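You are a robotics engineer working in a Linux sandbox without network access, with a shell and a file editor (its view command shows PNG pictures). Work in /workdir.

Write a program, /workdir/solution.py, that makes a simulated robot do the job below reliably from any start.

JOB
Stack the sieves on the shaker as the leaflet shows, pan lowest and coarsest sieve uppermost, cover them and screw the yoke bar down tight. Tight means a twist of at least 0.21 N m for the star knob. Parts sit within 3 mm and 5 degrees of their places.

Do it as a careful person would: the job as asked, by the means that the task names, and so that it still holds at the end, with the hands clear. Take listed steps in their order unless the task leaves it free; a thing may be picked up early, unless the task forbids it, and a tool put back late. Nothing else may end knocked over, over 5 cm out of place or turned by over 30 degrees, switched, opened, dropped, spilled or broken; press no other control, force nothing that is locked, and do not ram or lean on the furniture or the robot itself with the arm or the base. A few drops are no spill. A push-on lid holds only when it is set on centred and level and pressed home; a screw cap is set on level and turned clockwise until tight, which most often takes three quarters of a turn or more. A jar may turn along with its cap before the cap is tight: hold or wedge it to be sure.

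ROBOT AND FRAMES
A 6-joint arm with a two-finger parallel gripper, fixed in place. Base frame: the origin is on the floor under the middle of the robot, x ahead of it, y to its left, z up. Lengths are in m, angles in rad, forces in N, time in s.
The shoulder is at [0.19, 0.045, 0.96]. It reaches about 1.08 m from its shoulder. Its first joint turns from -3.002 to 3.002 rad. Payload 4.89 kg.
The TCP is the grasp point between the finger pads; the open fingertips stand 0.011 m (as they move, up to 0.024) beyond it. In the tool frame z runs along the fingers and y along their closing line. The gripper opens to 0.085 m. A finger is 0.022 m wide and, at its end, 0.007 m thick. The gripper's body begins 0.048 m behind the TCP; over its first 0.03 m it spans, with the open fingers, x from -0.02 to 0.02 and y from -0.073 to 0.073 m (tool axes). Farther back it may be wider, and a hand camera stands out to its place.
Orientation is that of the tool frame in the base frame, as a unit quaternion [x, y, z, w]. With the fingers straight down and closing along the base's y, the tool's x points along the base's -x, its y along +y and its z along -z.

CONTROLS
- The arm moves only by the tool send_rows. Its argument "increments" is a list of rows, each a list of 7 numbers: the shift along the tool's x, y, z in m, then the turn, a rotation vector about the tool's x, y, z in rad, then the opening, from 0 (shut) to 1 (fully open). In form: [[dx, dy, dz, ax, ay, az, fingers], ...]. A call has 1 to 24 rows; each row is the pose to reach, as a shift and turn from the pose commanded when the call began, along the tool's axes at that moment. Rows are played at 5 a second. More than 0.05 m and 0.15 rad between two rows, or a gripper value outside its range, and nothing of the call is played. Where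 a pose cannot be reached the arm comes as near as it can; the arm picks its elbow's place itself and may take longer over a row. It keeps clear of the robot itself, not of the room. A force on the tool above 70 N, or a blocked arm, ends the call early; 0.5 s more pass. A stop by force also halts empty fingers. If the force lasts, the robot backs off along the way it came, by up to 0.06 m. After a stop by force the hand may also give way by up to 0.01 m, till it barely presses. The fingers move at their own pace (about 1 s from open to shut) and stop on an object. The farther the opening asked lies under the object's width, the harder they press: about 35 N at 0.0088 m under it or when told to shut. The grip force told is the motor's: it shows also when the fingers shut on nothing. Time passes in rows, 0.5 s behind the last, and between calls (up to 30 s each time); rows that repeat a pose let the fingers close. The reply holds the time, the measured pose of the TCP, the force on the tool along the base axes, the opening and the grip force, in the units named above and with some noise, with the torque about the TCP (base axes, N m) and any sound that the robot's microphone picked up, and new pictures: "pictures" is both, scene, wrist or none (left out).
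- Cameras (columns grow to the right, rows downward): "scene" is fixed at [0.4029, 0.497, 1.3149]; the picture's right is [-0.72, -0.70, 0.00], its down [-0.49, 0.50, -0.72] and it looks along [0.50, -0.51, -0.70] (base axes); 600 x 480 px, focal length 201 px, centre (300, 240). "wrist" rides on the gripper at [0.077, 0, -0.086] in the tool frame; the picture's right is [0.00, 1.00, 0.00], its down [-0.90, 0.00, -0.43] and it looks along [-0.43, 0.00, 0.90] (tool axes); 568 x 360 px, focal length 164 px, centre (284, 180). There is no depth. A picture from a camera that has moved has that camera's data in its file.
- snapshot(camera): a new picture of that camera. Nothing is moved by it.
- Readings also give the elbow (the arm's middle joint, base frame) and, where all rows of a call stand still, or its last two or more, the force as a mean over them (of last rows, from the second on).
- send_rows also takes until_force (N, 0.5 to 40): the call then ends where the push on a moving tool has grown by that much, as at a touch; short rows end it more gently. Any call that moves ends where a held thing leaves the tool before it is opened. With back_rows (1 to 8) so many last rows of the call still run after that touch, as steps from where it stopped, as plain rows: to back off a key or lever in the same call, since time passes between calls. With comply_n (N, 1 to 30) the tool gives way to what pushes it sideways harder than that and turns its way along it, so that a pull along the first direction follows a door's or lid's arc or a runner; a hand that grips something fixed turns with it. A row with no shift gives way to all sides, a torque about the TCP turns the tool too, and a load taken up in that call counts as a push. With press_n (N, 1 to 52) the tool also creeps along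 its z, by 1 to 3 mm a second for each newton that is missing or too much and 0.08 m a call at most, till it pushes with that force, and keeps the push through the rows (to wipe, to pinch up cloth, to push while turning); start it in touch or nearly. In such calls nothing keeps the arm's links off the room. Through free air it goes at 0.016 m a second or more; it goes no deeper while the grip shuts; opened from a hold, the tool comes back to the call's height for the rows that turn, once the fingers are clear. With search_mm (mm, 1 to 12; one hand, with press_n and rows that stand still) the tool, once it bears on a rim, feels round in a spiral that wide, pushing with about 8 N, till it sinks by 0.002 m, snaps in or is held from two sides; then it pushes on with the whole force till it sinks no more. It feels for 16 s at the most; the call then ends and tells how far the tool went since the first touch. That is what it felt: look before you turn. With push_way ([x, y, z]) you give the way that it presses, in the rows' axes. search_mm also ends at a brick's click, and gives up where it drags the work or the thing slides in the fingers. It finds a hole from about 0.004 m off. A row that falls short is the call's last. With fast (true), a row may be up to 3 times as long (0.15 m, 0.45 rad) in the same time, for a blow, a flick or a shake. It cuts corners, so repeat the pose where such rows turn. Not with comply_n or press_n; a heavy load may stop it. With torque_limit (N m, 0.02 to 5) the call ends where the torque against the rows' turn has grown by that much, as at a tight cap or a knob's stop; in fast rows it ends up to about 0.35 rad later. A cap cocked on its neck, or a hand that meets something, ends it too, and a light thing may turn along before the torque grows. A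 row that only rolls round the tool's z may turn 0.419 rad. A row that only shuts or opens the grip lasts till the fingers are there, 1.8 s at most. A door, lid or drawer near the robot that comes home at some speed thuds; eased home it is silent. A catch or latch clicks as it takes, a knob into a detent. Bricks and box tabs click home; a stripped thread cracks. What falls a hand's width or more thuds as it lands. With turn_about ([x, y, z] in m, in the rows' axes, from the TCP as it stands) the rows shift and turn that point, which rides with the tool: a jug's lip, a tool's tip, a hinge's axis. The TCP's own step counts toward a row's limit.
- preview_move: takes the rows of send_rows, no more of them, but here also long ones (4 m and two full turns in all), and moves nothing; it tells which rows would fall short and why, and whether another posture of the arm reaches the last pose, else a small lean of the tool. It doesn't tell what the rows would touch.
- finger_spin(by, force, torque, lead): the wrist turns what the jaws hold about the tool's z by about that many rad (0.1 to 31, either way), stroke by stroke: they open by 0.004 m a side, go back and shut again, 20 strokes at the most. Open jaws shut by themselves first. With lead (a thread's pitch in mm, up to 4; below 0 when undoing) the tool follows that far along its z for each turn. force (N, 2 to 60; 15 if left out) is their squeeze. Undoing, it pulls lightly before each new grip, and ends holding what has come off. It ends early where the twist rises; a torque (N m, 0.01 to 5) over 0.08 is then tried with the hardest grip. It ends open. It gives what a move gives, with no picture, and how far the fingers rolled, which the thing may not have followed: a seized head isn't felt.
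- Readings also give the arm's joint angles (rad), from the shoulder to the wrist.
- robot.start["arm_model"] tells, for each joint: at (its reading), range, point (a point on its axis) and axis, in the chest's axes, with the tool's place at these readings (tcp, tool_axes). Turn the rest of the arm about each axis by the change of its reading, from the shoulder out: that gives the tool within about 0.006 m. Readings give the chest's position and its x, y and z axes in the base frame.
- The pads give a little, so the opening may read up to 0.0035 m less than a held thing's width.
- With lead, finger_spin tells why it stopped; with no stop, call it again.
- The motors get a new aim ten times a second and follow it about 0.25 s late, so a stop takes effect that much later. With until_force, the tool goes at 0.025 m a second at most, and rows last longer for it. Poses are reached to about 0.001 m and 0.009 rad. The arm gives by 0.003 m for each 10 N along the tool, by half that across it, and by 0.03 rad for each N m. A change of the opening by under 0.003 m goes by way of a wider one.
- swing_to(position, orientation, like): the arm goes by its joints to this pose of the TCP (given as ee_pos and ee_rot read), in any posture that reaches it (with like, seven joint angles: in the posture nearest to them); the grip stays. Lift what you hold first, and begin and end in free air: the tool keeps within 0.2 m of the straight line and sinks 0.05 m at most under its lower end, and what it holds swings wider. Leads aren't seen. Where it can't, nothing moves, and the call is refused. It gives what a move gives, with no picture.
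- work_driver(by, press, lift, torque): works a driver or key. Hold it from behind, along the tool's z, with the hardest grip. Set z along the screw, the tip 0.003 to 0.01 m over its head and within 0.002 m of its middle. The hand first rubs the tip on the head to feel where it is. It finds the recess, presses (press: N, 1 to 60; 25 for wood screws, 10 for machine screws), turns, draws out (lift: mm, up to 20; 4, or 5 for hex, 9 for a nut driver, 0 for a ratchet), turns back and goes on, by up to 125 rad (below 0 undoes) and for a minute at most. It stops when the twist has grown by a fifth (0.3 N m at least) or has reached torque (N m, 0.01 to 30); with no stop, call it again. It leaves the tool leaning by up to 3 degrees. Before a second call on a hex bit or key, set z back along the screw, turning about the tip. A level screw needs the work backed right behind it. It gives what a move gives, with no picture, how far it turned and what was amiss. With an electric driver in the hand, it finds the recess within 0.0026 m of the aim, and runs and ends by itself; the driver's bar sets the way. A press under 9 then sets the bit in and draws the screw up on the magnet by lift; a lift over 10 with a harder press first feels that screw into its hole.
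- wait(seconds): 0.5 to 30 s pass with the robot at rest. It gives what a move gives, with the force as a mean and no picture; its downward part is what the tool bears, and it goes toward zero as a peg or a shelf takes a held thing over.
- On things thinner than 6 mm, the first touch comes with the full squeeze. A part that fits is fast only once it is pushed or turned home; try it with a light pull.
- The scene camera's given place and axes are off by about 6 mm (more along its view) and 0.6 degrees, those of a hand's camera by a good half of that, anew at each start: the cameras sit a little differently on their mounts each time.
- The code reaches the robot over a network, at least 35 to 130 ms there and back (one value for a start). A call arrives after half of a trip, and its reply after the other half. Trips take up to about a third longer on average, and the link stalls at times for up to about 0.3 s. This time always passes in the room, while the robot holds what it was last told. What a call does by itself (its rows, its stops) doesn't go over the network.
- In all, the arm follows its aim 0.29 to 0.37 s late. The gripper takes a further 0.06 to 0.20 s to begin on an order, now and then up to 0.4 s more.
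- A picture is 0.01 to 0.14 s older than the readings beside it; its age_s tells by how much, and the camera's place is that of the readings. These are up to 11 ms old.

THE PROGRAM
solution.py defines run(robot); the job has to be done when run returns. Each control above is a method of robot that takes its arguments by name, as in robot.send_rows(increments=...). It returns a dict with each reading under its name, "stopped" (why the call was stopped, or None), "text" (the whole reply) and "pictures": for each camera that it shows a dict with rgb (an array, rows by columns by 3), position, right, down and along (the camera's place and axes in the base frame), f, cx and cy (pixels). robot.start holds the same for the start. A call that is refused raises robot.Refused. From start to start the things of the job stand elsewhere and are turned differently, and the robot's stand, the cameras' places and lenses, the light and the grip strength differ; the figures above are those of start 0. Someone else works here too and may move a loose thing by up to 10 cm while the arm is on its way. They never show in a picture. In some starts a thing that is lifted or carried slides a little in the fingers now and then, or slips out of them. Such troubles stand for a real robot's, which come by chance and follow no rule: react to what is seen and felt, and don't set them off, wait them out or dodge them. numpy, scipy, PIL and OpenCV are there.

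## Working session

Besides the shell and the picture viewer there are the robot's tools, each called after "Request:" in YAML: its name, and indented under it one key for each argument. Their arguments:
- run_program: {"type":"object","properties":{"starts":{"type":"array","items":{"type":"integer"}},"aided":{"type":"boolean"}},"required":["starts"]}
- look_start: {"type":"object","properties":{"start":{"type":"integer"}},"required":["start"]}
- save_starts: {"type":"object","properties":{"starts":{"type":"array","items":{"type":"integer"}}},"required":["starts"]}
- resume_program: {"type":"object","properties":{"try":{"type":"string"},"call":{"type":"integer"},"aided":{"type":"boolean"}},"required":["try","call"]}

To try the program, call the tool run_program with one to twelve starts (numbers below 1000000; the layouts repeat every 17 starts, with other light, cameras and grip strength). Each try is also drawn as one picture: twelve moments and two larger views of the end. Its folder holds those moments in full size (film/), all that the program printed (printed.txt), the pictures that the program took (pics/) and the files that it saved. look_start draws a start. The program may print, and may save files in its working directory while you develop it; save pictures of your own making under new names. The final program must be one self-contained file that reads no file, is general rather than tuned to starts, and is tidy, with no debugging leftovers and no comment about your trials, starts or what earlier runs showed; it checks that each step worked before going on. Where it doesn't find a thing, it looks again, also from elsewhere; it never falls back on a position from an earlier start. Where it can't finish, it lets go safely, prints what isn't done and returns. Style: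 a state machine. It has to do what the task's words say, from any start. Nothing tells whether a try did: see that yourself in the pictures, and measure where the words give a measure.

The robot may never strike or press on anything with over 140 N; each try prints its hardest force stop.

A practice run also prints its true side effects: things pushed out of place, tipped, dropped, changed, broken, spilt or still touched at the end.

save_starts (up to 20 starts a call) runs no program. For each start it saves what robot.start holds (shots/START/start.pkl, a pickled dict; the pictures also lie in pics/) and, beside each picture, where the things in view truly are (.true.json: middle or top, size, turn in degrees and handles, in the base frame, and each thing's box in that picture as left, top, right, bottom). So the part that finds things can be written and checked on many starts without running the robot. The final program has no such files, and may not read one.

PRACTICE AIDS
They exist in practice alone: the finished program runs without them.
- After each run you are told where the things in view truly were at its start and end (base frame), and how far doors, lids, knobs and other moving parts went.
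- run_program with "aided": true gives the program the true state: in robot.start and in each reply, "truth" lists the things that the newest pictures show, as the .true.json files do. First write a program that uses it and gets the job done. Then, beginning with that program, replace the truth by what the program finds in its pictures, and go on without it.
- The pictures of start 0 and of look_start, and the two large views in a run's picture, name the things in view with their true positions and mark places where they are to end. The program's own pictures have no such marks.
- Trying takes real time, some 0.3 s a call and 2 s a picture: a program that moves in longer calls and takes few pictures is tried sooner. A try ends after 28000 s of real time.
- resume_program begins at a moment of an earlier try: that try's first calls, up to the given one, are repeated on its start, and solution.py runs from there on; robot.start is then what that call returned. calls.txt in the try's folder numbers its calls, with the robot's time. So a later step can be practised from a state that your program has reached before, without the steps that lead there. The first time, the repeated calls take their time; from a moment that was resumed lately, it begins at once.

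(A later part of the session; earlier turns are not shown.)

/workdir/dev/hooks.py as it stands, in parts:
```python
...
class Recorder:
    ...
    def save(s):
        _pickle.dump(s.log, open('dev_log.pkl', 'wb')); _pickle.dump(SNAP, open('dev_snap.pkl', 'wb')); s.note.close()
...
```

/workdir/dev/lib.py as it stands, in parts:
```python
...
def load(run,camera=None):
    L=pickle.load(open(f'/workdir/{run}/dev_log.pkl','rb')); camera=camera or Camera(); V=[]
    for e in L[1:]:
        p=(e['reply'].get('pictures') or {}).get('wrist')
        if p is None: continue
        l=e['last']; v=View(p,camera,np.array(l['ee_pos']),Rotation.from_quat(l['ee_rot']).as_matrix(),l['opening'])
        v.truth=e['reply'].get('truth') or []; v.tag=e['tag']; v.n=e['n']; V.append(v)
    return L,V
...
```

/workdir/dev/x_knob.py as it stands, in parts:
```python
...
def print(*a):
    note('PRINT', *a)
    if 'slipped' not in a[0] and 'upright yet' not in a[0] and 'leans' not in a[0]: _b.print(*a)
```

```bash
cd /workdir && sed -n 205,226p runs/029_start107/calls.txt | tr '\n' ';'; echo; sed -n 340,375p runs/029_start107/calls.txt | tr '\n' ';'; echo; cat > dev/sheet.py <<'EOF'
import sys,glob,json,os
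from PIL import Image,ImageDraw
run,a,b,out=sys.argv[1],int(sys.argv[2]),int(sys.argv[3]),sys.argv[4]
fs=[f for f in sorted(glob.glob(run+'/pics/*_wrist.png'),key=lambda f:int(os.path.basename(f).split('_')[0])) if a<=int(os.path.basename(f).split('_')[0])<=b]
n=len(fs); c=3; r=(n+c-1)//c
S=Image.new('RGB',(568*c,360*r))
for i,f in enumerate(fs):
    im=Image.open(f).convert('RGB'); j=json.load(open(f[:-3]+'json'))
    ImageDraw.Draw(im).text((4,4),os.path.basename(f)[:4]+' '+str([round(x,3) for x in j['position']]),fill=(255,255,0))
    S.paste(im,(568*(i%c),360*(i//c)))
S.save(out); print(n)
EOF
python3 dev/sheet.py runs/029_start107 310 362 /tmp/a.png; python3 dev/sheet.py runs/029_start107 215 257 /tmp/b.png
```

```text
205 462.3 s send_rows;206 466.7 s send_rows;207 469.9 s send_rows;208 473.1 s send_rows;209 475.3 s send_rows;210 476.9 s send_rows;211 477.1 s snapshot;212 482.5 s send_rows;213 485.9 s send_rows;214 487.0 s wait;215 487.1 s snapshot;216 488.9 s send_rows;217 491.8 s send_rows;218 493.8 s send_rows;219 493.9 s snapshot;220 496.1 s send_rows;221 502.7 s send_rows;222 508.0 s send_rows;223 509.6 s send_rows;224 511.4 s send_rows;225 513.0 s send_rows;226 517.5 s send_rows;
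340 950.3 s snapshot;341 955.3 s send_rows;342 956.4 s wait;343 956.5 s snapshot;344 963.8 s send_rows;345 965.0 s send_rows;346 967.8 s send_rows;347 969.8 s send_rows;348 970.0 s snapshot;349 972.0 s send_rows;350 974.7 s send_rows;351 976.3 s wait;352 977.5 s send_rows;353 980.2 s send_rows;354 981.3 s wait;355 981.4 s snapshot;356 985.5 s send_rows;357 987.5 s send_rows;358 992.7 s send_rows;359 994.8 s send_rows;360 994.9 s snapshot;361 997.7 s send_rows;362 997.9 s snapshot;363 1001.9 s send_rows;364 1002.0 s snapshot;365 1004.8 s send_rows;366 1005.0 s snapshot;367 1010.6 s send_rows;368 1010.7 s snapshot;369 1014.4 s send_rows;370 1014.5 s snapshot;371 1018.1 s send_rows;372 1018.3 s snapshot;373 1022.1 s send_rows;374 1022.2 s snapshot;375 1026.0 s send_rows;
11
9
```

View /tmp/a.png

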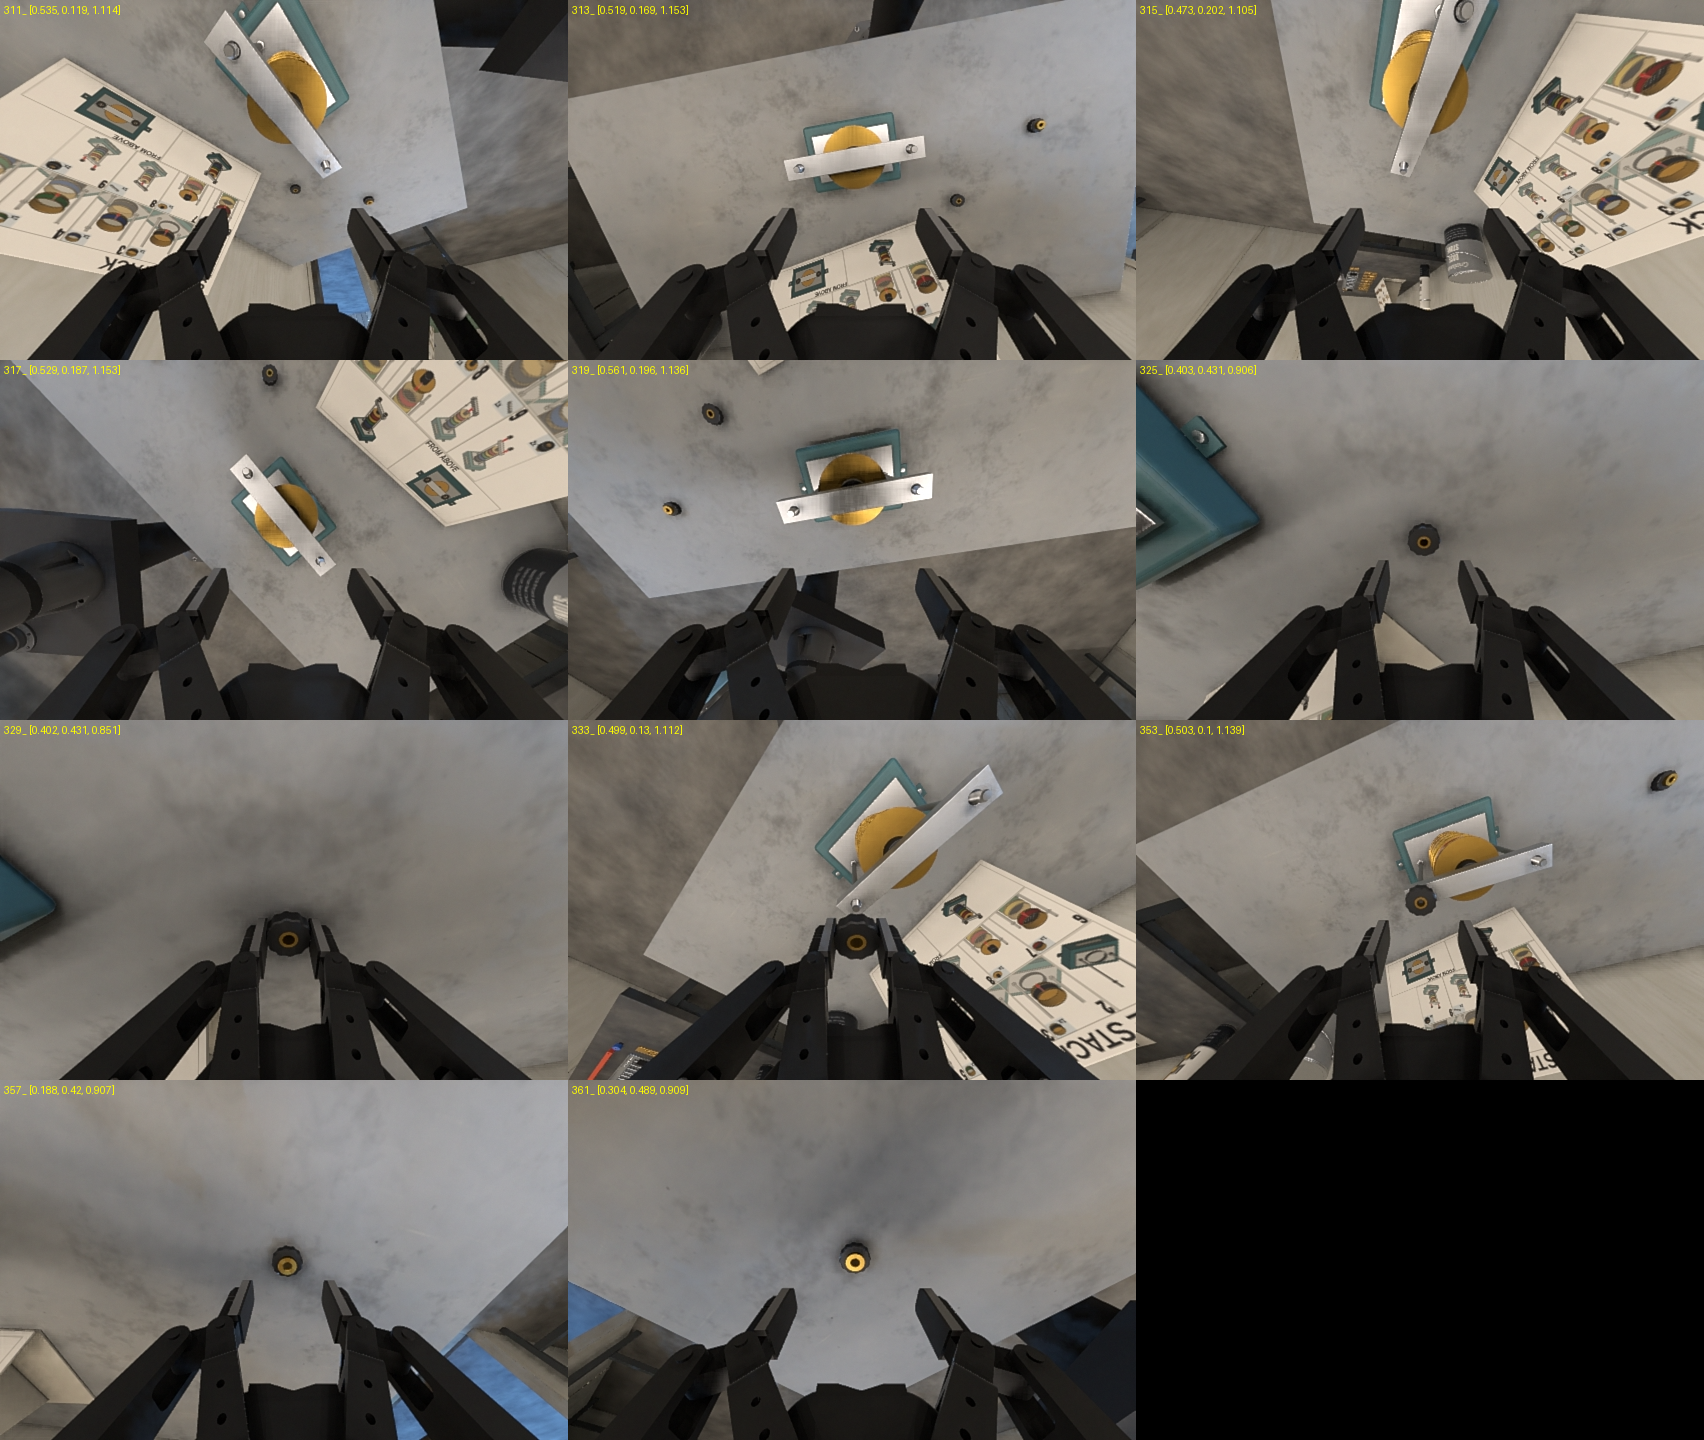

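```bash
cd /workdir && python3 dev/sheet.py runs/029_start107 362 412 /tmp/a.png
```

```text
11
```

View /tmp/a.png

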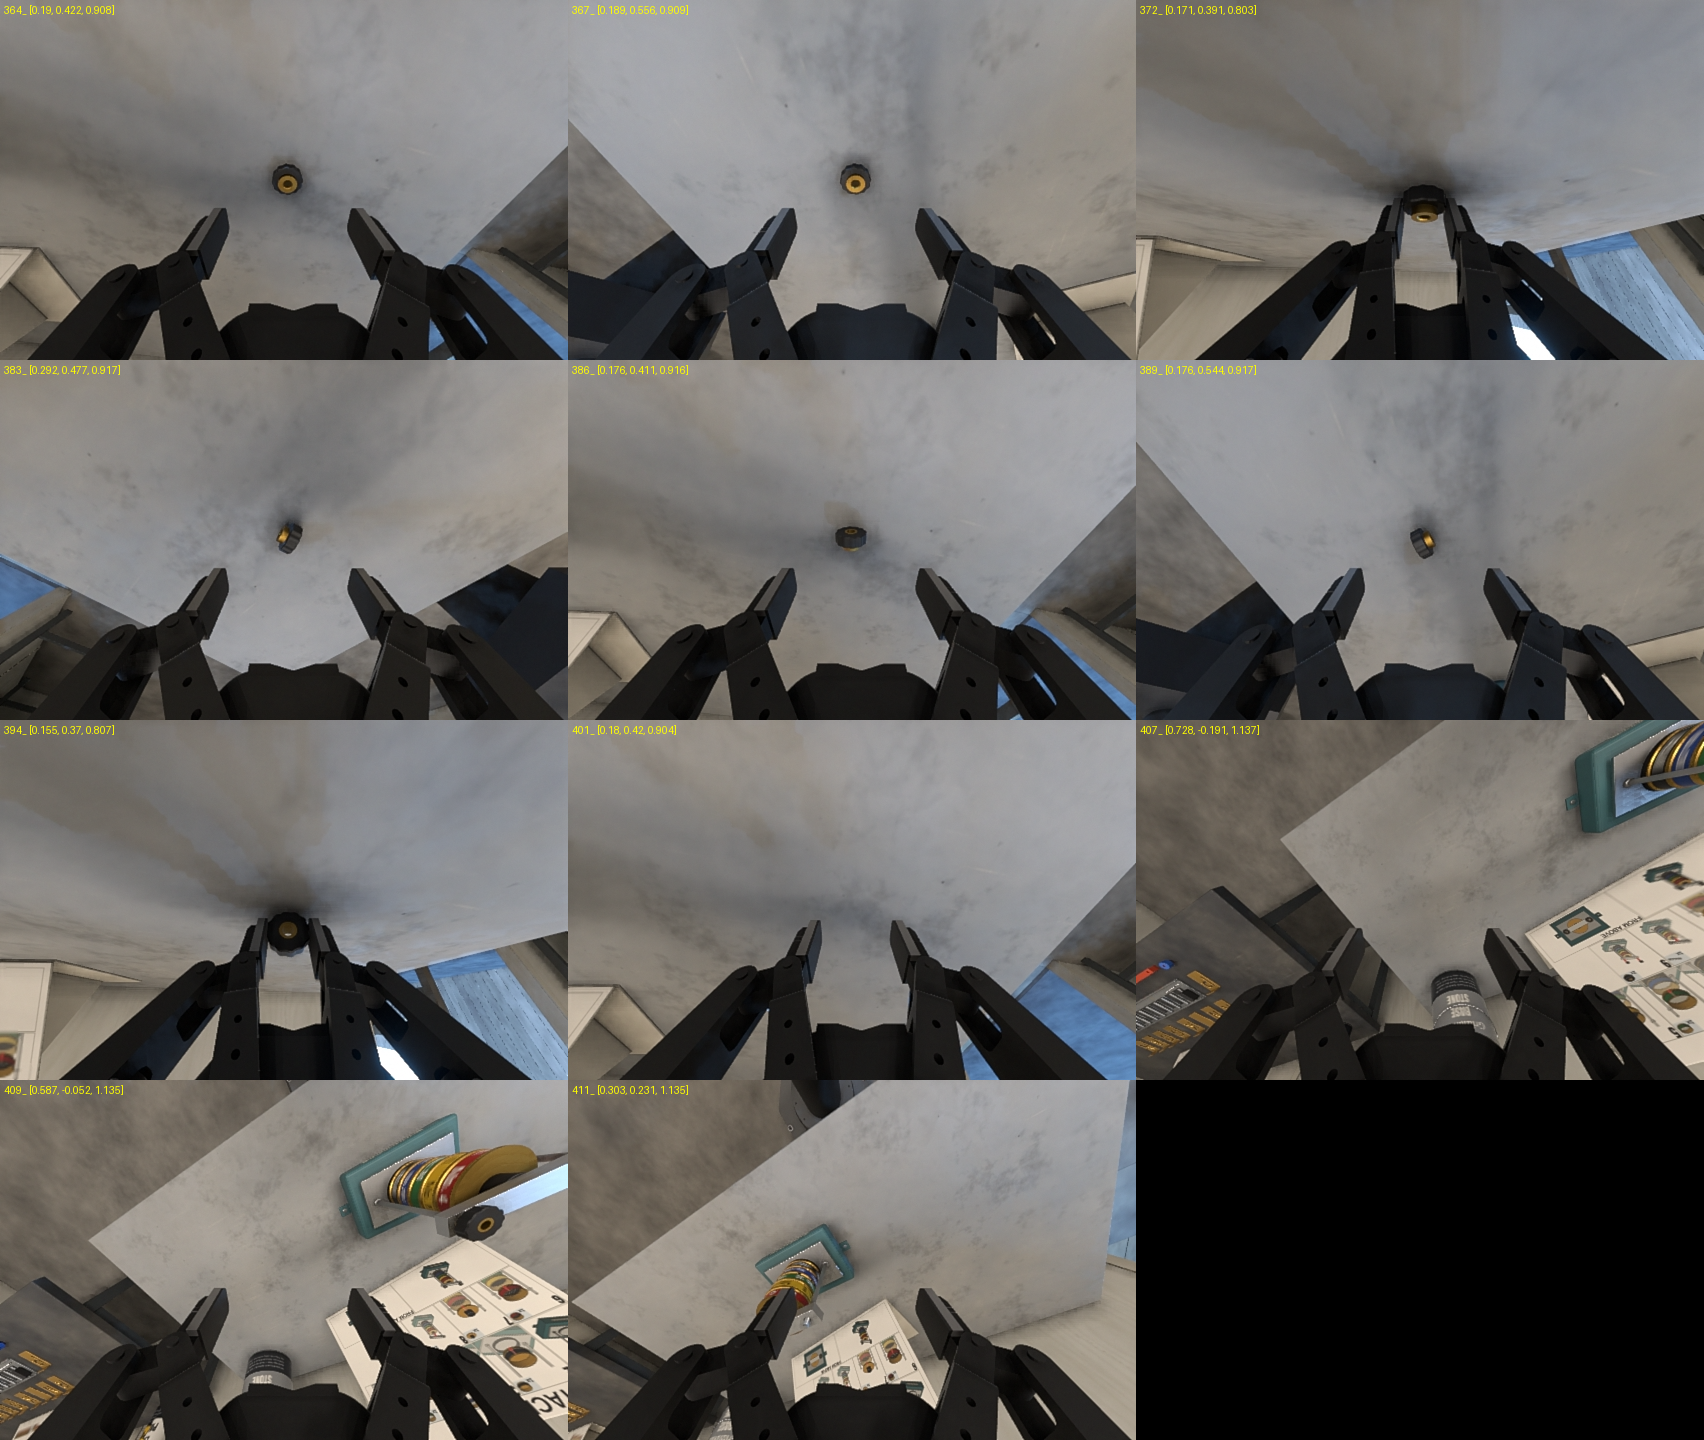

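```bash
cd /workdir && sed -n 1,75p src/10_head.py; cat src/60_plan.py
```

```text
"""Stack the sieves on the shaker, cover them and screw the yoke bar down."""
import itertools
from dataclasses import dataclass, field, replace
from enum import Enum, auto

import cv2
import numpy as np
from scipy.ndimage import gaussian_filter1d
from scipy.optimize import least_squares, linear_sum_assignment
from scipy.spatial.transform import Rotation

UP = np.array([0.0, 0.0, 1.0])

# The workplace, in metres.
BENCH_Z = 0.74
HOUSING = (0.200, 0.150)
HOUSING_Z = BENCH_Z + 0.045
PLATE = (0.160, 0.100)
PLATE_Z = BENCH_Z + 0.054
RING_RADIUS = 0.0396
RING_Z = PLATE_Z + 0.003
ROD_OFFSET = 0.062
ROD_TOP = BENCH_Z + 0.238
LEAFLET_WIDTH, LEAFLET_DEPTH, LEAFLET_HEIGHT = 0.42, 0.195, 0.265
LEAFLET_LEAN = np.radians(30)
TRAVEL_Z = BENCH_Z + 0.31

# The hand.
FULL_OPENING = 0.085
PINCH_DEPTH = 0.014
HOVER = 0.055
CARRY_HEIGHT = 0.06
SEAT_HOVER = 0.024
MOST_PIVOT = np.radians(8)
LEAST_PITCH, MOST_PITCH = np.radians([-30, 60])
GOOD_HOLD = 1.4

# The star knobs: the thread's pitch in mm, the twist in N m that they are given (tight is 0.21), and the height
# of the TCP over their foot while they are turned.
THREAD_PITCH = 1.25
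TWIST = 0.32
SPIN_HEIGHT = 0.0285


def unit(angle):
    return np.array([np.cos(angle), np.sin(angle), 0.0])


def wrap(angle):
    return (angle + np.pi) % (2 * np.pi) - np.pi


def rotation(vector):
    return Rotation.from_rotvec(vector).as_matrix()


def rotation_vector(matrix):
    return Rotation.from_matrix(matrix).as_rotvec()


def at_height(point, z):
    return np.array([point[0], point[1], z])


def beyond(*gaps):
    """Signed distance from a solid, given the distances beyond its mutually square faces."""
    return np.linalg.norm(np.maximum(gaps, 0), axis=0) + np.minimum(np.max(gaps, axis=0), 0)


def hand_down(yaw, lean=(0.0, 0.0, 0.0)):
    """Tool axes with the fingers down, the camera side towards yaw, leant by a rotation vector."""
    c, s = np.cos(yaw), np.sin(yaw)
    return rotation(lean) @ np.array([[c, s, 0.0], [s, -c, 0.0], [0.0, 0.0, -1.0]])




def hand_spheres(opening):
    """Spheres (x, y, z, radius) round the gripper and its camera, in the tool frame."""
    half, tip = opening / 2, fingertip_depth(opening)
    spheres = [(0.0, 0.0, z, 0.04) for z in (-0.105, -0.14, -0.175, -0.21)]
    spheres += [(0.083, 0.0, -0.10, 0.03), (0.05, 0.0, -0.12, 0.025)]
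    for side in (1, -1):
        spheres += [(x, side * (half + 0.004), tip - back, 0.006) for x in (-0.006, 0.006) for back in (0.005, 0.018)]
        spheres += [(0.0, side * (half + 0.014), tip - 0.045, 0.018), (0.0, side * (0.4 * half + 0.038), -0.07, 0.02)]
    return np.array(spheres)


def part_spheres(shape, pose):
    """Spheres that outline a part."""
    if shape.length:
        radius = 0.01
        points = np.outer(np.linspace(-0.07, 0.07, 9), [1.0, 0.0, 0.0]) + UP * radius
    else:
        radius = 0.006
        points = np.vstack([circle(shape.radius - radius, z, 16)[0] for z in (radius, shape.height - radius)])
    return np.c_[pose[0] + points @ pose[1].T, np.full(len(points), radius)]


def compose(outer, inner):
    return outer[0] + outer[1] @ inner[0], outer[1] @ inner[1]


def inverse(pose):
    return -pose[0] @ pose[1], pose[1].T


def raised(pose, height):
    return pose[0] + UP * height, pose[1]


def backed(pose, distance):
    """A tool pose drawn back along the fingers."""
    return pose[0] - pose[1][:, 2] * distance, pose[1]


def set_down_axes(held_axes):
    """Tool axes that stand a held part upright, or else lay it on its side, as far as the hand can pitch."""
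    pitch = wrap(np.arctan2(held_axes[0, 2], -held_axes[2, 2]) - 0.25) + 0.25
    if LEAST_PITCH - 0.1 < pitch < MOST_PITCH + 0.1:
        return held_axes.T
    reached = np.clip(pitch - np.sign(pitch) * np.pi / 2, LEAST_PITCH, MOST_PITCH)
    return held_axes.T @ rotation([0.0, reached - pitch, 0.0])


def holds(part):
    """Tool poses at which the fingers can be shut on a part from its upper side, with their costs."""
    shape = part.shape
    yaws = (0.0, np.pi) if shape.length else np.radians(np.arange(0, 360, 10))
    rolls = np.radians((0, 6, -6, 12, -12) if shape.length else (0,))
    for yaw, pitch, roll in itertools.product(yaws, np.radians(np.arange(-30, 51, 10)), rolls):
        upright, axes = hand_down(yaw), hand_down(yaw) @ rotation([roll, pitch, 0.0])
        place = upright @ (shape.grip * [1.0, 1.0, -1.0]) - at_height(PINCH_DEPTH * axes[:, 2], 0.0)
        place, axes = compose(part.pose, (place + UP * (0.005 * min(abs(pitch), 0.5) + 0.02 * abs(roll)), axes))
        if LEAST_PITCH - 0.1 < np.arctan2(axes[2, 0], -axes[2, 2]) < MOST_PITCH + 0.1 and abs(axes[2, 1]) < 0.5:
            yield (place, axes), 1.5 * bool(pitch or roll) + abs(pitch) + 2 * (pitch > 0.6) + 3 * abs(axes[2, 1])


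def righting_holds(knob):
    """Tool poses that pinch the head of a toppled knob; the further they can right it, the less they cost."""
    head, floor = knob.place + knob.axes[:, 2] * KNOB_HEAD_Z, lowest_point(KNOB, knob.pose)
    tip = fingertip_depth(KNOB.width)
    for yaw, pitch in itertools.product(np.radians(np.arange(0, 360, 10)), np.linspace(LEAST_PITCH, MOST_PITCH, 7)):
        closing = knob.axes @ unit(yaw)
        if abs(closing[2]) > 0.15:
            continue
        axes = np.stack([np.cross(UP, closing), closing, closing * closing[2] - UP], axis=1)
        axes = axes / np.linalg.norm(axes, axis=0) @ rotation([0.0, pitch, 0.0])
        place = head - axes @ [-0.0055 * np.sign(pitch) * (head[2] - floor < 0.008), 0.0, tip - 0.004]
        lowest = place[2] + tip * axes[2, 2] - 0.011 * abs(axes[2, 0])
        held = axes.T @ knob.axes
        tilt_left = np.arccos(np.clip((set_down_axes(held) @ held)[2, 2], -1.0, 1.0))
        yield (place + UP * max(floor + 0.0015 - lowest, 0.0), axes), 4 * tilt_left + abs(pitch) + 5 * abs(closing[2])


def best_of(options):
    return options[0] if options else None


def turning_cost(axes, near):
    """Favours tool axes like the given ones, if any are given."""
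    return 0.0 if near is None else 2.0 * np.linalg.norm(axes - near)


@dataclass
class Site:
    """What stands on the bench, and ways of the arm between it."""
    kinematics: Kinematics
    shaker: Shaker
    leaflet: Leaflet
    loose: list = field(default_factory=list)
    fitted: list = field(default_factory=list)
    link_radius: float = 0.054

    def solids(self, over=BENCH_Z):
        """Corners of the solids that may hide what lies at a height."""
        solids = [self.leaflet.corners(), self.shaker.corners()]
        for part in self.fitted:
            spheres = part_spheres(part.shape, part.pose)
            solids.append(np.vstack([spheres[:, :3] + spheres[:, 3:] * way for way in lattice(1.2, 1)[::2]]))
        return [corners for corners in solids if corners[:, 2].max() > over]

    def on_bench(self, points):
        """Whether places lie over the part of the bench that the arm works on."""
        across, back, _ = np.moveaxis((points - self.shaker.centre) @ self.shaker.axes, -1, 0)
        return (np.abs(across) < 0.6) & (back > -0.2) & (back < 0.4) & (self.kinematics.radius(points) < 1.08)

    def distance(self, points, ignore=()):
        across, back, z = np.moveaxis((points - self.shaker.centre) @ self.shaker.axes, -1, 0)
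        gaps = [beyond(np.abs(across) - HOUSING[0] / 2, np.abs(back) - HOUSING[1] / 2, z - PLATE_Z - 0.004),
                beyond(np.hypot(np.abs(across) - ROD_OFFSET, back) - 0.008, z - ROD_TOP),
                self.leaflet.distance(points)]
        return np.min(gaps + [part.distance(points) for part in self.loose + self.fitted if part not in ignore], axis=0)

    def clearance(self, places, axes, spheres, ignore=()):
        """For each tool pose, the least gap between the arm and the room; -1 where it is out of reach."""
        (wrist, knuckle, end, elbow), _, _ = self.kinematics.solve(places, axes)
        links = [wrist, (wrist + knuckle) / 2, knuckle, (knuckle + end) / 2, end]
        links += [end + share * (elbow - end) for share in (-0.1, *np.linspace(0.15, 1.0, 7))]
        points = np.concatenate([places[:, None] + spheres[:, :3] @ np.swapaxes(axes, 1, 2), np.stack(links, 1)], 1)
        radii = np.r_[spheres[:, 3], np.full(len(links), self.link_radius)]
        over_bench = np.where(radii > 0.015, points[..., 2] - BENCH_Z, 1.0)
        gaps = np.minimum(self.distance(points, ignore), over_bench) - radii
        return np.where(self.kinematics.reachable(places, axes), gaps.min(axis=1), -1.0)

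    def ranked(self, poses, costs, opening, ignore=(), least=0.004):
        """The tool poses that can be gone to and left, those with most room and least cost first."""
        places, axes = (np.array([pose[i] for pose in poses]) for i in (0, 1))
        offsets = [0.0] + [share * HOVER * way for share in (0.33, 0.67, 1.0) for way in (UP, -axes[:, :, 2])]
        gaps = np.min([self.clearance(places + offset, axes, hand_spheres(opening), ignore) for offset in offsets], 0)
        _, spare, roll = self.kinematics.solve(places + UP * HOVER, axes)
        merit = np.minimum(gaps, 0.03) / 0.03 + 0.5 * np.minimum(spare, 0.04) / 0.04 - 0.02 * roll ** 2 - costs
        return [poses[i] for i in np.argsort(-merit) if gaps[i] >= least]

    def entry_room(self, poses):
        """For tool poses over the shaker, the least gap on the level way to them from the front."""
        places, axes = (np.array([pose[i] for pose in poses]) for i in (0, 1))
        return np.min([self.clearance(places + distance * unit(self.shaker.front), axes, hand_spheres(0.03))
                       for distance in np.arange(0.0, 0.13, 0.02)], axis=0)

    def grasp_pose(self, part, most_cost=np.inf, near=None):
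        """A tool pose at which to shut the fingers on a part; None if there is none with room."""
        options = (righting_holds if part.shape is KNOB and part.tilt > 0.2 else holds)(part)
        options = [(pose, cost + turning_cost(pose[1], near)) for pose, cost in options if cost < most_cost]
        least = 0.004 if part.standing else 0.001
        return best_of(options and self.ranked(*zip(*options), part.shape.approach_width, [part], least))

    def set_down_pose(self, part, grip, near):
        """A tool pose that puts a held part on the bench nearby, so that it can be taken again with a good hold."""
        shape = part.shape
        turned = [rotation(UP * yaw) @ set_down_axes(grip[1]) for yaw in np.radians(np.arange(0, 360, 20))]
        costs = [0.1 * turning_cost(axes, near) for axes in turned]
        foot_z = BENCH_Z - lowest_point(shape, (np.zeros(3), turned[0] @ grip[1]))
        spots = np.array([self.shaker.point(across, back, foot_z) for across in np.arange(-0.44, 0.45, 0.02)
                          for back in np.arange(-0.12, 0.11, 0.02)])
        room = self.distance(spots, [part]) - max(shape.radius, shape.length / 2)
        merit = 3 * np.minimum(room, 0.05) - np.linalg.norm(spots - part.place, axis=1)
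        reach = self.kinematics.radius(spots)
        usable = (room > 0.025) & (reach > 0.46) & (reach < 0.84)
        without_part = replace(self, loose=[other for other in self.loose if other is not part])
        for spot in spots[usable][np.argsort(-merit[usable])]:
            poses = [(spot - axes @ grip[0], axes) for axes in turned]
            for tool in self.ranked(poses, costs, shape.approach_width, [part], 0.012)[:5]:
                if without_part.grasp_pose(Part(shape, *compose(tool, grip)), GOOD_HOLD):
                    return tool
        return None

    def view_poses(self, place, height, count):
        """Rings of tool poses over a place, evenly spread in yaw, as places and axes."""
        turns = np.radians(np.arange(0, 360 // count, 15))[:, None] + np.arange(count) * 2 * np.pi / count
        axes = np.array([[hand_down(yaw) for yaw in ring] for ring in turns])
        places = [self.kinematics.within_reach(place + UP * height, axes[0, 0])] * turns.size
        return np.reshape(places, (*turns.shape, 3)), axes

    def view_room(self, place, height, count):
        """The least clearance of each ring of view poses."""
        places, axes = self.view_poses(place, height, count)
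        gaps = self.clearance(places.reshape(-1, 3), axes.reshape(-1, 3, 3), hand_spheres(FULL_OPENING))
        return np.minimum(gaps.reshape(-1, count).min(axis=1), 0.02)

    def viewpoints(self, place, height, count):
        """The lowest ring of view poses that has room, in the order in which the wrist passes them."""
        for height in np.arange(height, TRAVEL_Z + 0.05 - place[2], 0.02):
            room = self.view_room(place, height, count)
            if room.max() > 0.012:
                places, axes = (ring[np.argmax(room)] for ring in self.view_poses(place, height, count))
                return [(places[i], axes[i]) for i in np.argsort(self.kinematics.solve(places, axes)[2])]
        return []

    def unexplained(self, views, grid, shape):
        """Places on the bench or the shaker at which the views show something like the shape that is not known."""
        if shape.length:
            return []
        found = []
        for floor in (BENCH_Z, PLATE_Z):
            points = grid.points(floor + shape.height / 2)
            score = Mosaic(views, grid, self.solids(floor)).heaps(shape, points[0, 0, 2] - BENCH_Z)
            score *= self.on_bench(points) & (self.shaker.covers(points) == (floor > BENCH_Z))
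            for part in self.loose + self.fitted:
                score *= part.distance(points) > 0.5 * shape.radius
            while score.max() > 0.35:
                found.append((score.max(), points[peak(score)]))
                score[np.linalg.norm(points - found[-1][1], axis=-1) < 2.5 * shape.radius] = 0.0
        return [place for _, place in sorted(found, key=lambda heap: -heap[0])]

    def detours(self, start, goal, laden):
        """Lists of places to pass on the way, the better ones first. A load is kept low for as long as it can be."""
        shaker, low = self.shaker, start[2]
        ways_round = [[]] + [[shaker.point(across, back, low)] for back in (-0.14, 0.0) for across in (0.24, -0.24)]
        if laden and goal[2] > low + 0.01:
            feet = [at_height(goal + distance * unit(shaker.front), low) for distance in (0.14, 0.19)]
            if goal[2] > ROD_TOP + 0.03:
                side = np.sign((start - shaker.centre) @ shaker.axes[:, 0])
                feet = [shaker.point(side * across, 0.0, low) for across in (0.18, 0.24)] + feet
            for foot, way in itertools.product(feet, ways_round):
                yield way + [foot, at_height(foot, goal[2])]
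        elif laden:
            for way in ways_round:
                yield way + [at_height(goal, low)]
        yield []
        for z in (BENCH_Z + 0.16, TRAVEL_Z, TRAVEL_Z + 0.06):
            z = max(z, start[2], goal[2])
            yield [at_height(start, z), at_height(goal, z)]
            yield [at_height(start, z), shaker.point(0.0, -0.15, z), at_height(goal, z)]

    def route(self, start, goal, spheres, laden=False, ignore=()):
        """Tool poses along a way that keeps clear of everything known; None if there is none."""
        ends = self.clearance(*(np.array([start[i], goal[i]]) for i in (0, 1)), spheres, ignore)
        wanted, best = min(0.025, 0.8 * ends.min()), (min(0.003, ends[0] - 0.001), None)
        for stops in self.detours(start[0], goal[0], laden):
            for turning_leg in range(len(stops) + 1):
                turned = [goal[1] if i >= turning_leg else start[1] for i in range(len(stops))]
                poses = [start, *((self.kinematics.within_reach(*stop), stop[1]) for stop in zip(stops, turned)), goal]
                legs = [self.kinematics.between(a, b, 0.012) for a, b in zip(poses, poses[1:])]
                gap = self.clearance(*map(np.concatenate, zip(*legs)), spheres, ignore).min()
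                if gap > best[0]:
                    best = (gap, poses)
                if best[0] >= wanted and best[1]:
                    break
            else:
                continue
            break
        if best[1] is None:
            return None
        legs = [self.kinematics.between(a, b, 0.03 if laden else 0.04) for a, b in zip(best[1], best[1][1:])]
        return tuple(map(np.concatenate, zip(*legs)))
```

```bash
cd /workdir && sed -n '/^class Arm/,$p' src/20_arm.py; cat dev/x_knob.py; cat dev/hooks.py
```

```text
class Arm:
    """Sends rows, and keeps track of the measured pose and of the commanded one (the aim)."""

    MAX_ROWS = 22

    def __init__(self, robot):
        self.robot = robot
        self.kinematics = Kinematics(robot.start)
        self.fingers = min(1.0, robot.start["opening"] / FULL_OPENING)
        self.absorb(robot.start)
        self.aim_at_measured()

    def absorb(self, reading):
        self.reading = reading
        self.place = np.array(reading["ee_pos"])
        self.axes = Rotation.from_quat(reading["ee_rot"]).as_matrix()
        self.opening = reading["opening"]
        self.stopped = reading["stopped"]

    def aim_at_measured(self):
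        self.aim, self.aim_axes, self.arrivals = self.place.copy(), self.axes.copy(), 1

    def refine_aim(self):
        """The arm stops a little beside its aim, each time otherwise: the aim is the mean of where it stops."""
        self.arrivals = min(self.arrivals + 1, 5)
        self.aim = self.aim + (self.place - self.aim) / self.arrivals
        self.aim_axes = rotation(rotation_vector(self.axes @ self.aim_axes.T) / self.arrivals) @ self.aim_axes

    @property
    def pose(self):
        return self.aim, self.aim_axes

    def follow(self, places, axes, rest=1, **options):
        """Play the poses; False if the arm was stopped or fell short."""
        for first in range(0, len(places), self.MAX_ROWS):
            chunk = slice(first, first + self.MAX_ROWS)
            shifts = (places[chunk] - self.aim) @ self.aim_axes
            turns = rotation_vector(self.aim_axes.T @ axes[chunk])
            rows = [[*map(float, shift), *map(float, turn), self.fingers] for shift, turn in zip(shifts, turns)]
            if first + self.MAX_ROWS >= len(places):
                rows += [rows[-1]] * rest
            self.absorb(self.robot.send_rows(increments=rows, **options))
            self.aim, self.aim_axes = places[chunk][-1].copy(), axes[chunk][-1].copy()
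            astray = (np.linalg.norm(self.place - self.aim) > 0.02 or "out of reach" in self.reading["text"]
                      or np.linalg.norm(rotation_vector(self.axes @ self.aim_axes.T)) > 0.08)
            if self.stopped or astray:
                self.aim_at_measured()
                return False
        self.refine_aim()
        return True

    def move(self, place, axes=None, step=0.04, rest=1):
        goal = (np.asarray(place, float), self.aim_axes if axes is None else axes)
        return self.follow(*self.kinematics.between(self.pose, goal, step), rest=rest)

    def shift(self, offset, **options):
        return self.move(self.aim + offset, **options)

    def feel(self, offset, force=4.0, step=0.002):
        """Shift at an even, slow pace until the push on the tool has grown by force; True at a touch."""
        rows = int(np.ceil(np.linalg.norm(offset) / step))
        places = self.aim + np.outer(np.arange(1, rows + 1) / rows, offset)
        return not self.follow(places, np.tile(self.aim_axes, (rows, 1, 1)), until_force=force)

    def press(self, force, rows=12):
        """Push along the fingers for a while, giving way to the sides; returns how far the tool sank."""
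        height = self.place[2]
        self.absorb(self.robot.send_rows(increments=[[0.0] * 6 + [self.fingers]] * rows, press_n=force, comply_n=1.0))
        self.aim_at_measured()
        return height - self.place[2]

    def set_opening(self, width):
        self.fingers = float(np.clip(width / FULL_OPENING, 0.0, 1.0))
        return self.shift(np.zeros(3), rest=2)

    def rest(self, seconds=0.5):
        self.absorb(self.robot.wait(seconds=seconds))

    def spin(self, **options):
        self.absorb(self.robot.finger_spin(**options))
        self.fingers = min(1.0, self.opening / FULL_OPENING)
        self.aim_at_measured()

    def picture(self):
        return self.robot.snapshot(camera="wrist")["pictures"]["wrist"]

# dev only: practice tumbling drops of the knobs
import random as _random
_rng = _random.Random(_time.time()); _count = {}
_carry = Job.carry
def _carry2(self):
    key = len(self.steps); tool = self.plan_seat()
    if self.part.shape is not KNOB or _count.get(key, 0) >= 3 or tool is None: return _carry(self)
    _count[key] = _count.get(key, 0) + 1; arm = self.arm; TAG[0] = 'practice'
    spheres = np.vstack([hand_spheres(0.055), part_spheres(KNOB, self.grip)])
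    for _ in range(200):
        place = self.site.shaker.point(_rng.uniform(-0.36, -0.14), _rng.uniform(-0.11, 0.06), BENCH_Z + 0.085)
        axes = hand_down(_rng.uniform(0, 6.28)) @ rotation([0, _rng.uniform(0.9, 1.3), 0])
        if self.site.clearance(np.array([place, place + UP * .03]), np.array([axes] * 2), spheres, [self.part]).min() > 0.015: break
    if self.travel((place, axes)):
        note('PRACTICE DROP'); arm.set_opening(0.05); arm.set_opening(0.0)
    elif self.still_held(): return _carry(self)
    self.step.setbacks = 0
    return self.lost()
Job.carry = _carry2
def print(*a):
    note('PRINT', *a)
    if 'slipped' not in a[0] and 'upright yet' not in a[0] and 'leans' not in a[0]: _b.print(*a)


# ---------------- dev only: recording ----------------
import pickle as _pickle, time as _time, traceback as _tb, builtins as _b
TAG = ['']; REC = [None]; JOB = [None]
def _f(x):
    if isinstance(x, np.ndarray): return '[' + ' '.join(f'{v:.4f}' for v in x.ravel()) + ']'
    if isinstance(x, float): return f'{x:.3f}'
    return str(x)
def note(*a):
    r = REC[0]; r.note.write(f"{r.n:4d} t={r.last.get('clock', 0):6.1f} " + ' '.join(map(_f, a)) + '\n'); r.note.flush()
def print(*a):
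    note('PRINT', *a); _b.print(*a)
class Recorder:
    def __init__(s, robot):
        s.r = robot; s.start = robot.start; s.Refused = robot.Refused; s.log = []; s.n = 0; REC[0] = s
        s.last = robot.start; s.note = open('dev_log.txt', 'w'); s.now = []
        s.keep('start', {}, robot.start)
    def keep(s, name, kw, r):
        if 'ee_pos' in r: s.last = r
        if r.get('pictures'): s.now = r.get('truth') or []
        j = JOB[0]; state = None
        if j is not None and r.get('pictures'):
            state = dict(mount=j.camera.mount.copy(), grey=j.camera.grey, grip=j.grip, step=j.steps[0].name if j.steps else '', part=j.part and j.part.pose,
                         shaker=j.site and (j.site.shaker.centre, j.site.shaker.yaw), leaflet=j.site and (j.site.leaflet.foot, j.site.leaflet.yaw, j.site.leaflet.half_width))
        s.log.append(dict(n=s.n, call=name, tag=TAG[0], state=state, kw={k: v for k, v in kw.items() if k != 'increments'}, rows=len(kw.get('increments', [])), reply={k: v for k, v in r.items() if k != 'truth' or r.get('pictures')}, last={k: v for k, v in s.last.items() if k not in ('pictures', 'truth')}))
        if name not in ('start', 'snapshot') and (r.get('stopped') or r.get('sound') or name == 'finger_spin'):
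            note('   ', name, {k: v for k, v in kw.items() if k != 'increments'}, 'stopped:', (r.get("stopped") or "").replace('the force on the tool changed by as much as was asked; the commanded pose now lies on the row', 'touch#').split('#')[0][:120], "sound:", r.get('sound'), np.array(r['ee_pos']), r['opening'], r['force'], r['moment'], r['text'].split('chest axes')[-1].split('\n', 1)[-1].replace('\n', ' | ') if name == 'finger_spin' else '')
    def __getattr__(s, name):
        def f(**kw):
            r = getattr(s.r, name)(**kw); s.n += 1; s.keep(name, kw, r); return r
        return f
    def save(s):
        _pickle.dump(s.log, open('dev_log.pkl', 'wb')); _pickle.dump(SNAP, open('dev_snap.pkl', 'wb')); s.note.close()
def _truth(place):
    T = [t for t in REC[0].now if t['name'] != 'leaflet']
    if not T: return ''
    t = min(T, key=lambda t: np.linalg.norm(np.array(t['centre']) - place - [0, 0, t['size'][2] / 2]))
    return f"truth {t['name']} d=" + _f(place - [t['centre'][0], t['centre'][1], t['centre'][2] - t['size'][2] / 2]) + f" tilt {t['tilt']}"
SNAP = []
_SH = dict(SIEVE=SIEVE, COVER=COVER, YOKE=YOKE, KNOB=KNOB)
def _snap(j, name):
    if j.site is None: return
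    P = lambda p: ([k for k, v in _SH.items() if v is p.shape][0], p.place.copy(), p.axes.copy(), p.score, p.name)
    s = j.site; allp = s.loose + s.fitted
    SNAP.append(dict(n=REC[0].n, state=name, steps=len(j.steps), loose=[P(p) for p in s.loose], fitted=[P(p) for p in s.fitted], part=allp.index(j.part) if j.part in allp else None,
        grip=j.grip, grip_quality=j.grip_quality, suspects=list(j.suspects), mount=j.camera.mount.copy(), grey=j.camera.grey, shaker=(s.shaker.centre, s.shaker.yaw), leaflet=(s.leaflet.foot, s.leaflet.yaw, s.leaflet.half_width),
        aim=j.arm.pose, fingers=j.arm.fingers, start={k: REC[0].start[k] for k in ('arm_model', 'chest axes', 'chest position')}))
def _wrap_state(name):
    f = getattr(Job, name)
    def g(self):
        _snap(self, name); TAG[0] = name; t0 = _time.process_time(); note('==', name, self.steps[0].name if self.steps else '')
        r = f(self)
        if _time.process_time() - t0 > 2: note('    cpu', _time.process_time() - t0)
        if name in ('survey', 'search', 'adjust') and self.site: note('   ', self.suspects, [(p.name, np.round(p.place[:2], 3).tolist(), round(float(p.score), 2)) for p in self.site.loose], self.site.shaker.centre, self.camera.mount)
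        return r
    setattr(Job, name, g)
for _s in State: _wrap_state(_s.name.lower())
_fit_pose = fit_pose
def fit_pose(views, shape, pose, freedoms, pivot=None):
    p, q = _fit_pose(views, shape, pose, freedoms, pivot); A = views[0].tool_axes
    note('    fit', len(freedoms), 'q', float(q), p[0], 'moved(tool)', (p[0] - pose[0]) @ A, 'rot', np.degrees(rotation_vector(p[1] @ pose[1].T) @ A).round(1).tolist(), _truth(p[0]))
    return p, q
_press = Arm.press
def _press2(self, *a, **k):
    r = _press(self, *a, **k); j = JOB[0]
    if j and j.grip is not None: note('    press sank', round(r * 1e3, 1), 'foot-seat', ((j.held_pose()[0] - j.seat_place()) * 1e3).round(1).tolist(), 'F', self.reading.get('mean force'))
    return r
Arm.press = _press2
_cg = Job.check_grip
def _cg2(self):
    g = self.grip; r = _cg(self)
    note('    grip', r, 'slid', ((self.grip[0] - g[0]) * 1e3).round(1).tolist(), (self.grip[0] * 1e3).round(1).tolist(), np.degrees(self.grip[1][:2, 2]).round(1).tolist(), _truth(self.held_pose()[0])); return r
Job.check_grip = _cg2
_loc = Finder.locate
def _loc2(self, shape, middle):
    p = _loc(self, shape, middle); note('    locate from', middle, 'score', float(p.score), 'middle', p.middle, 'axis', p.axes[:, 2], _truth(p.middle - UP * shape.height / 2)); return p
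Finder.locate = _loc2
_init = Job.__init__
def _init2(self, robot):
    _init(self, robot); JOB[0] = self
Job.__init__ = _init2
_run = run
def run(robot):
    rec = Recorder(robot)
    try: _run(rec)
    except Exception: note(_tb.format_exc()); _b.print(_tb.format_exc()[-150:])
    finally: note('END'); rec.save()
```

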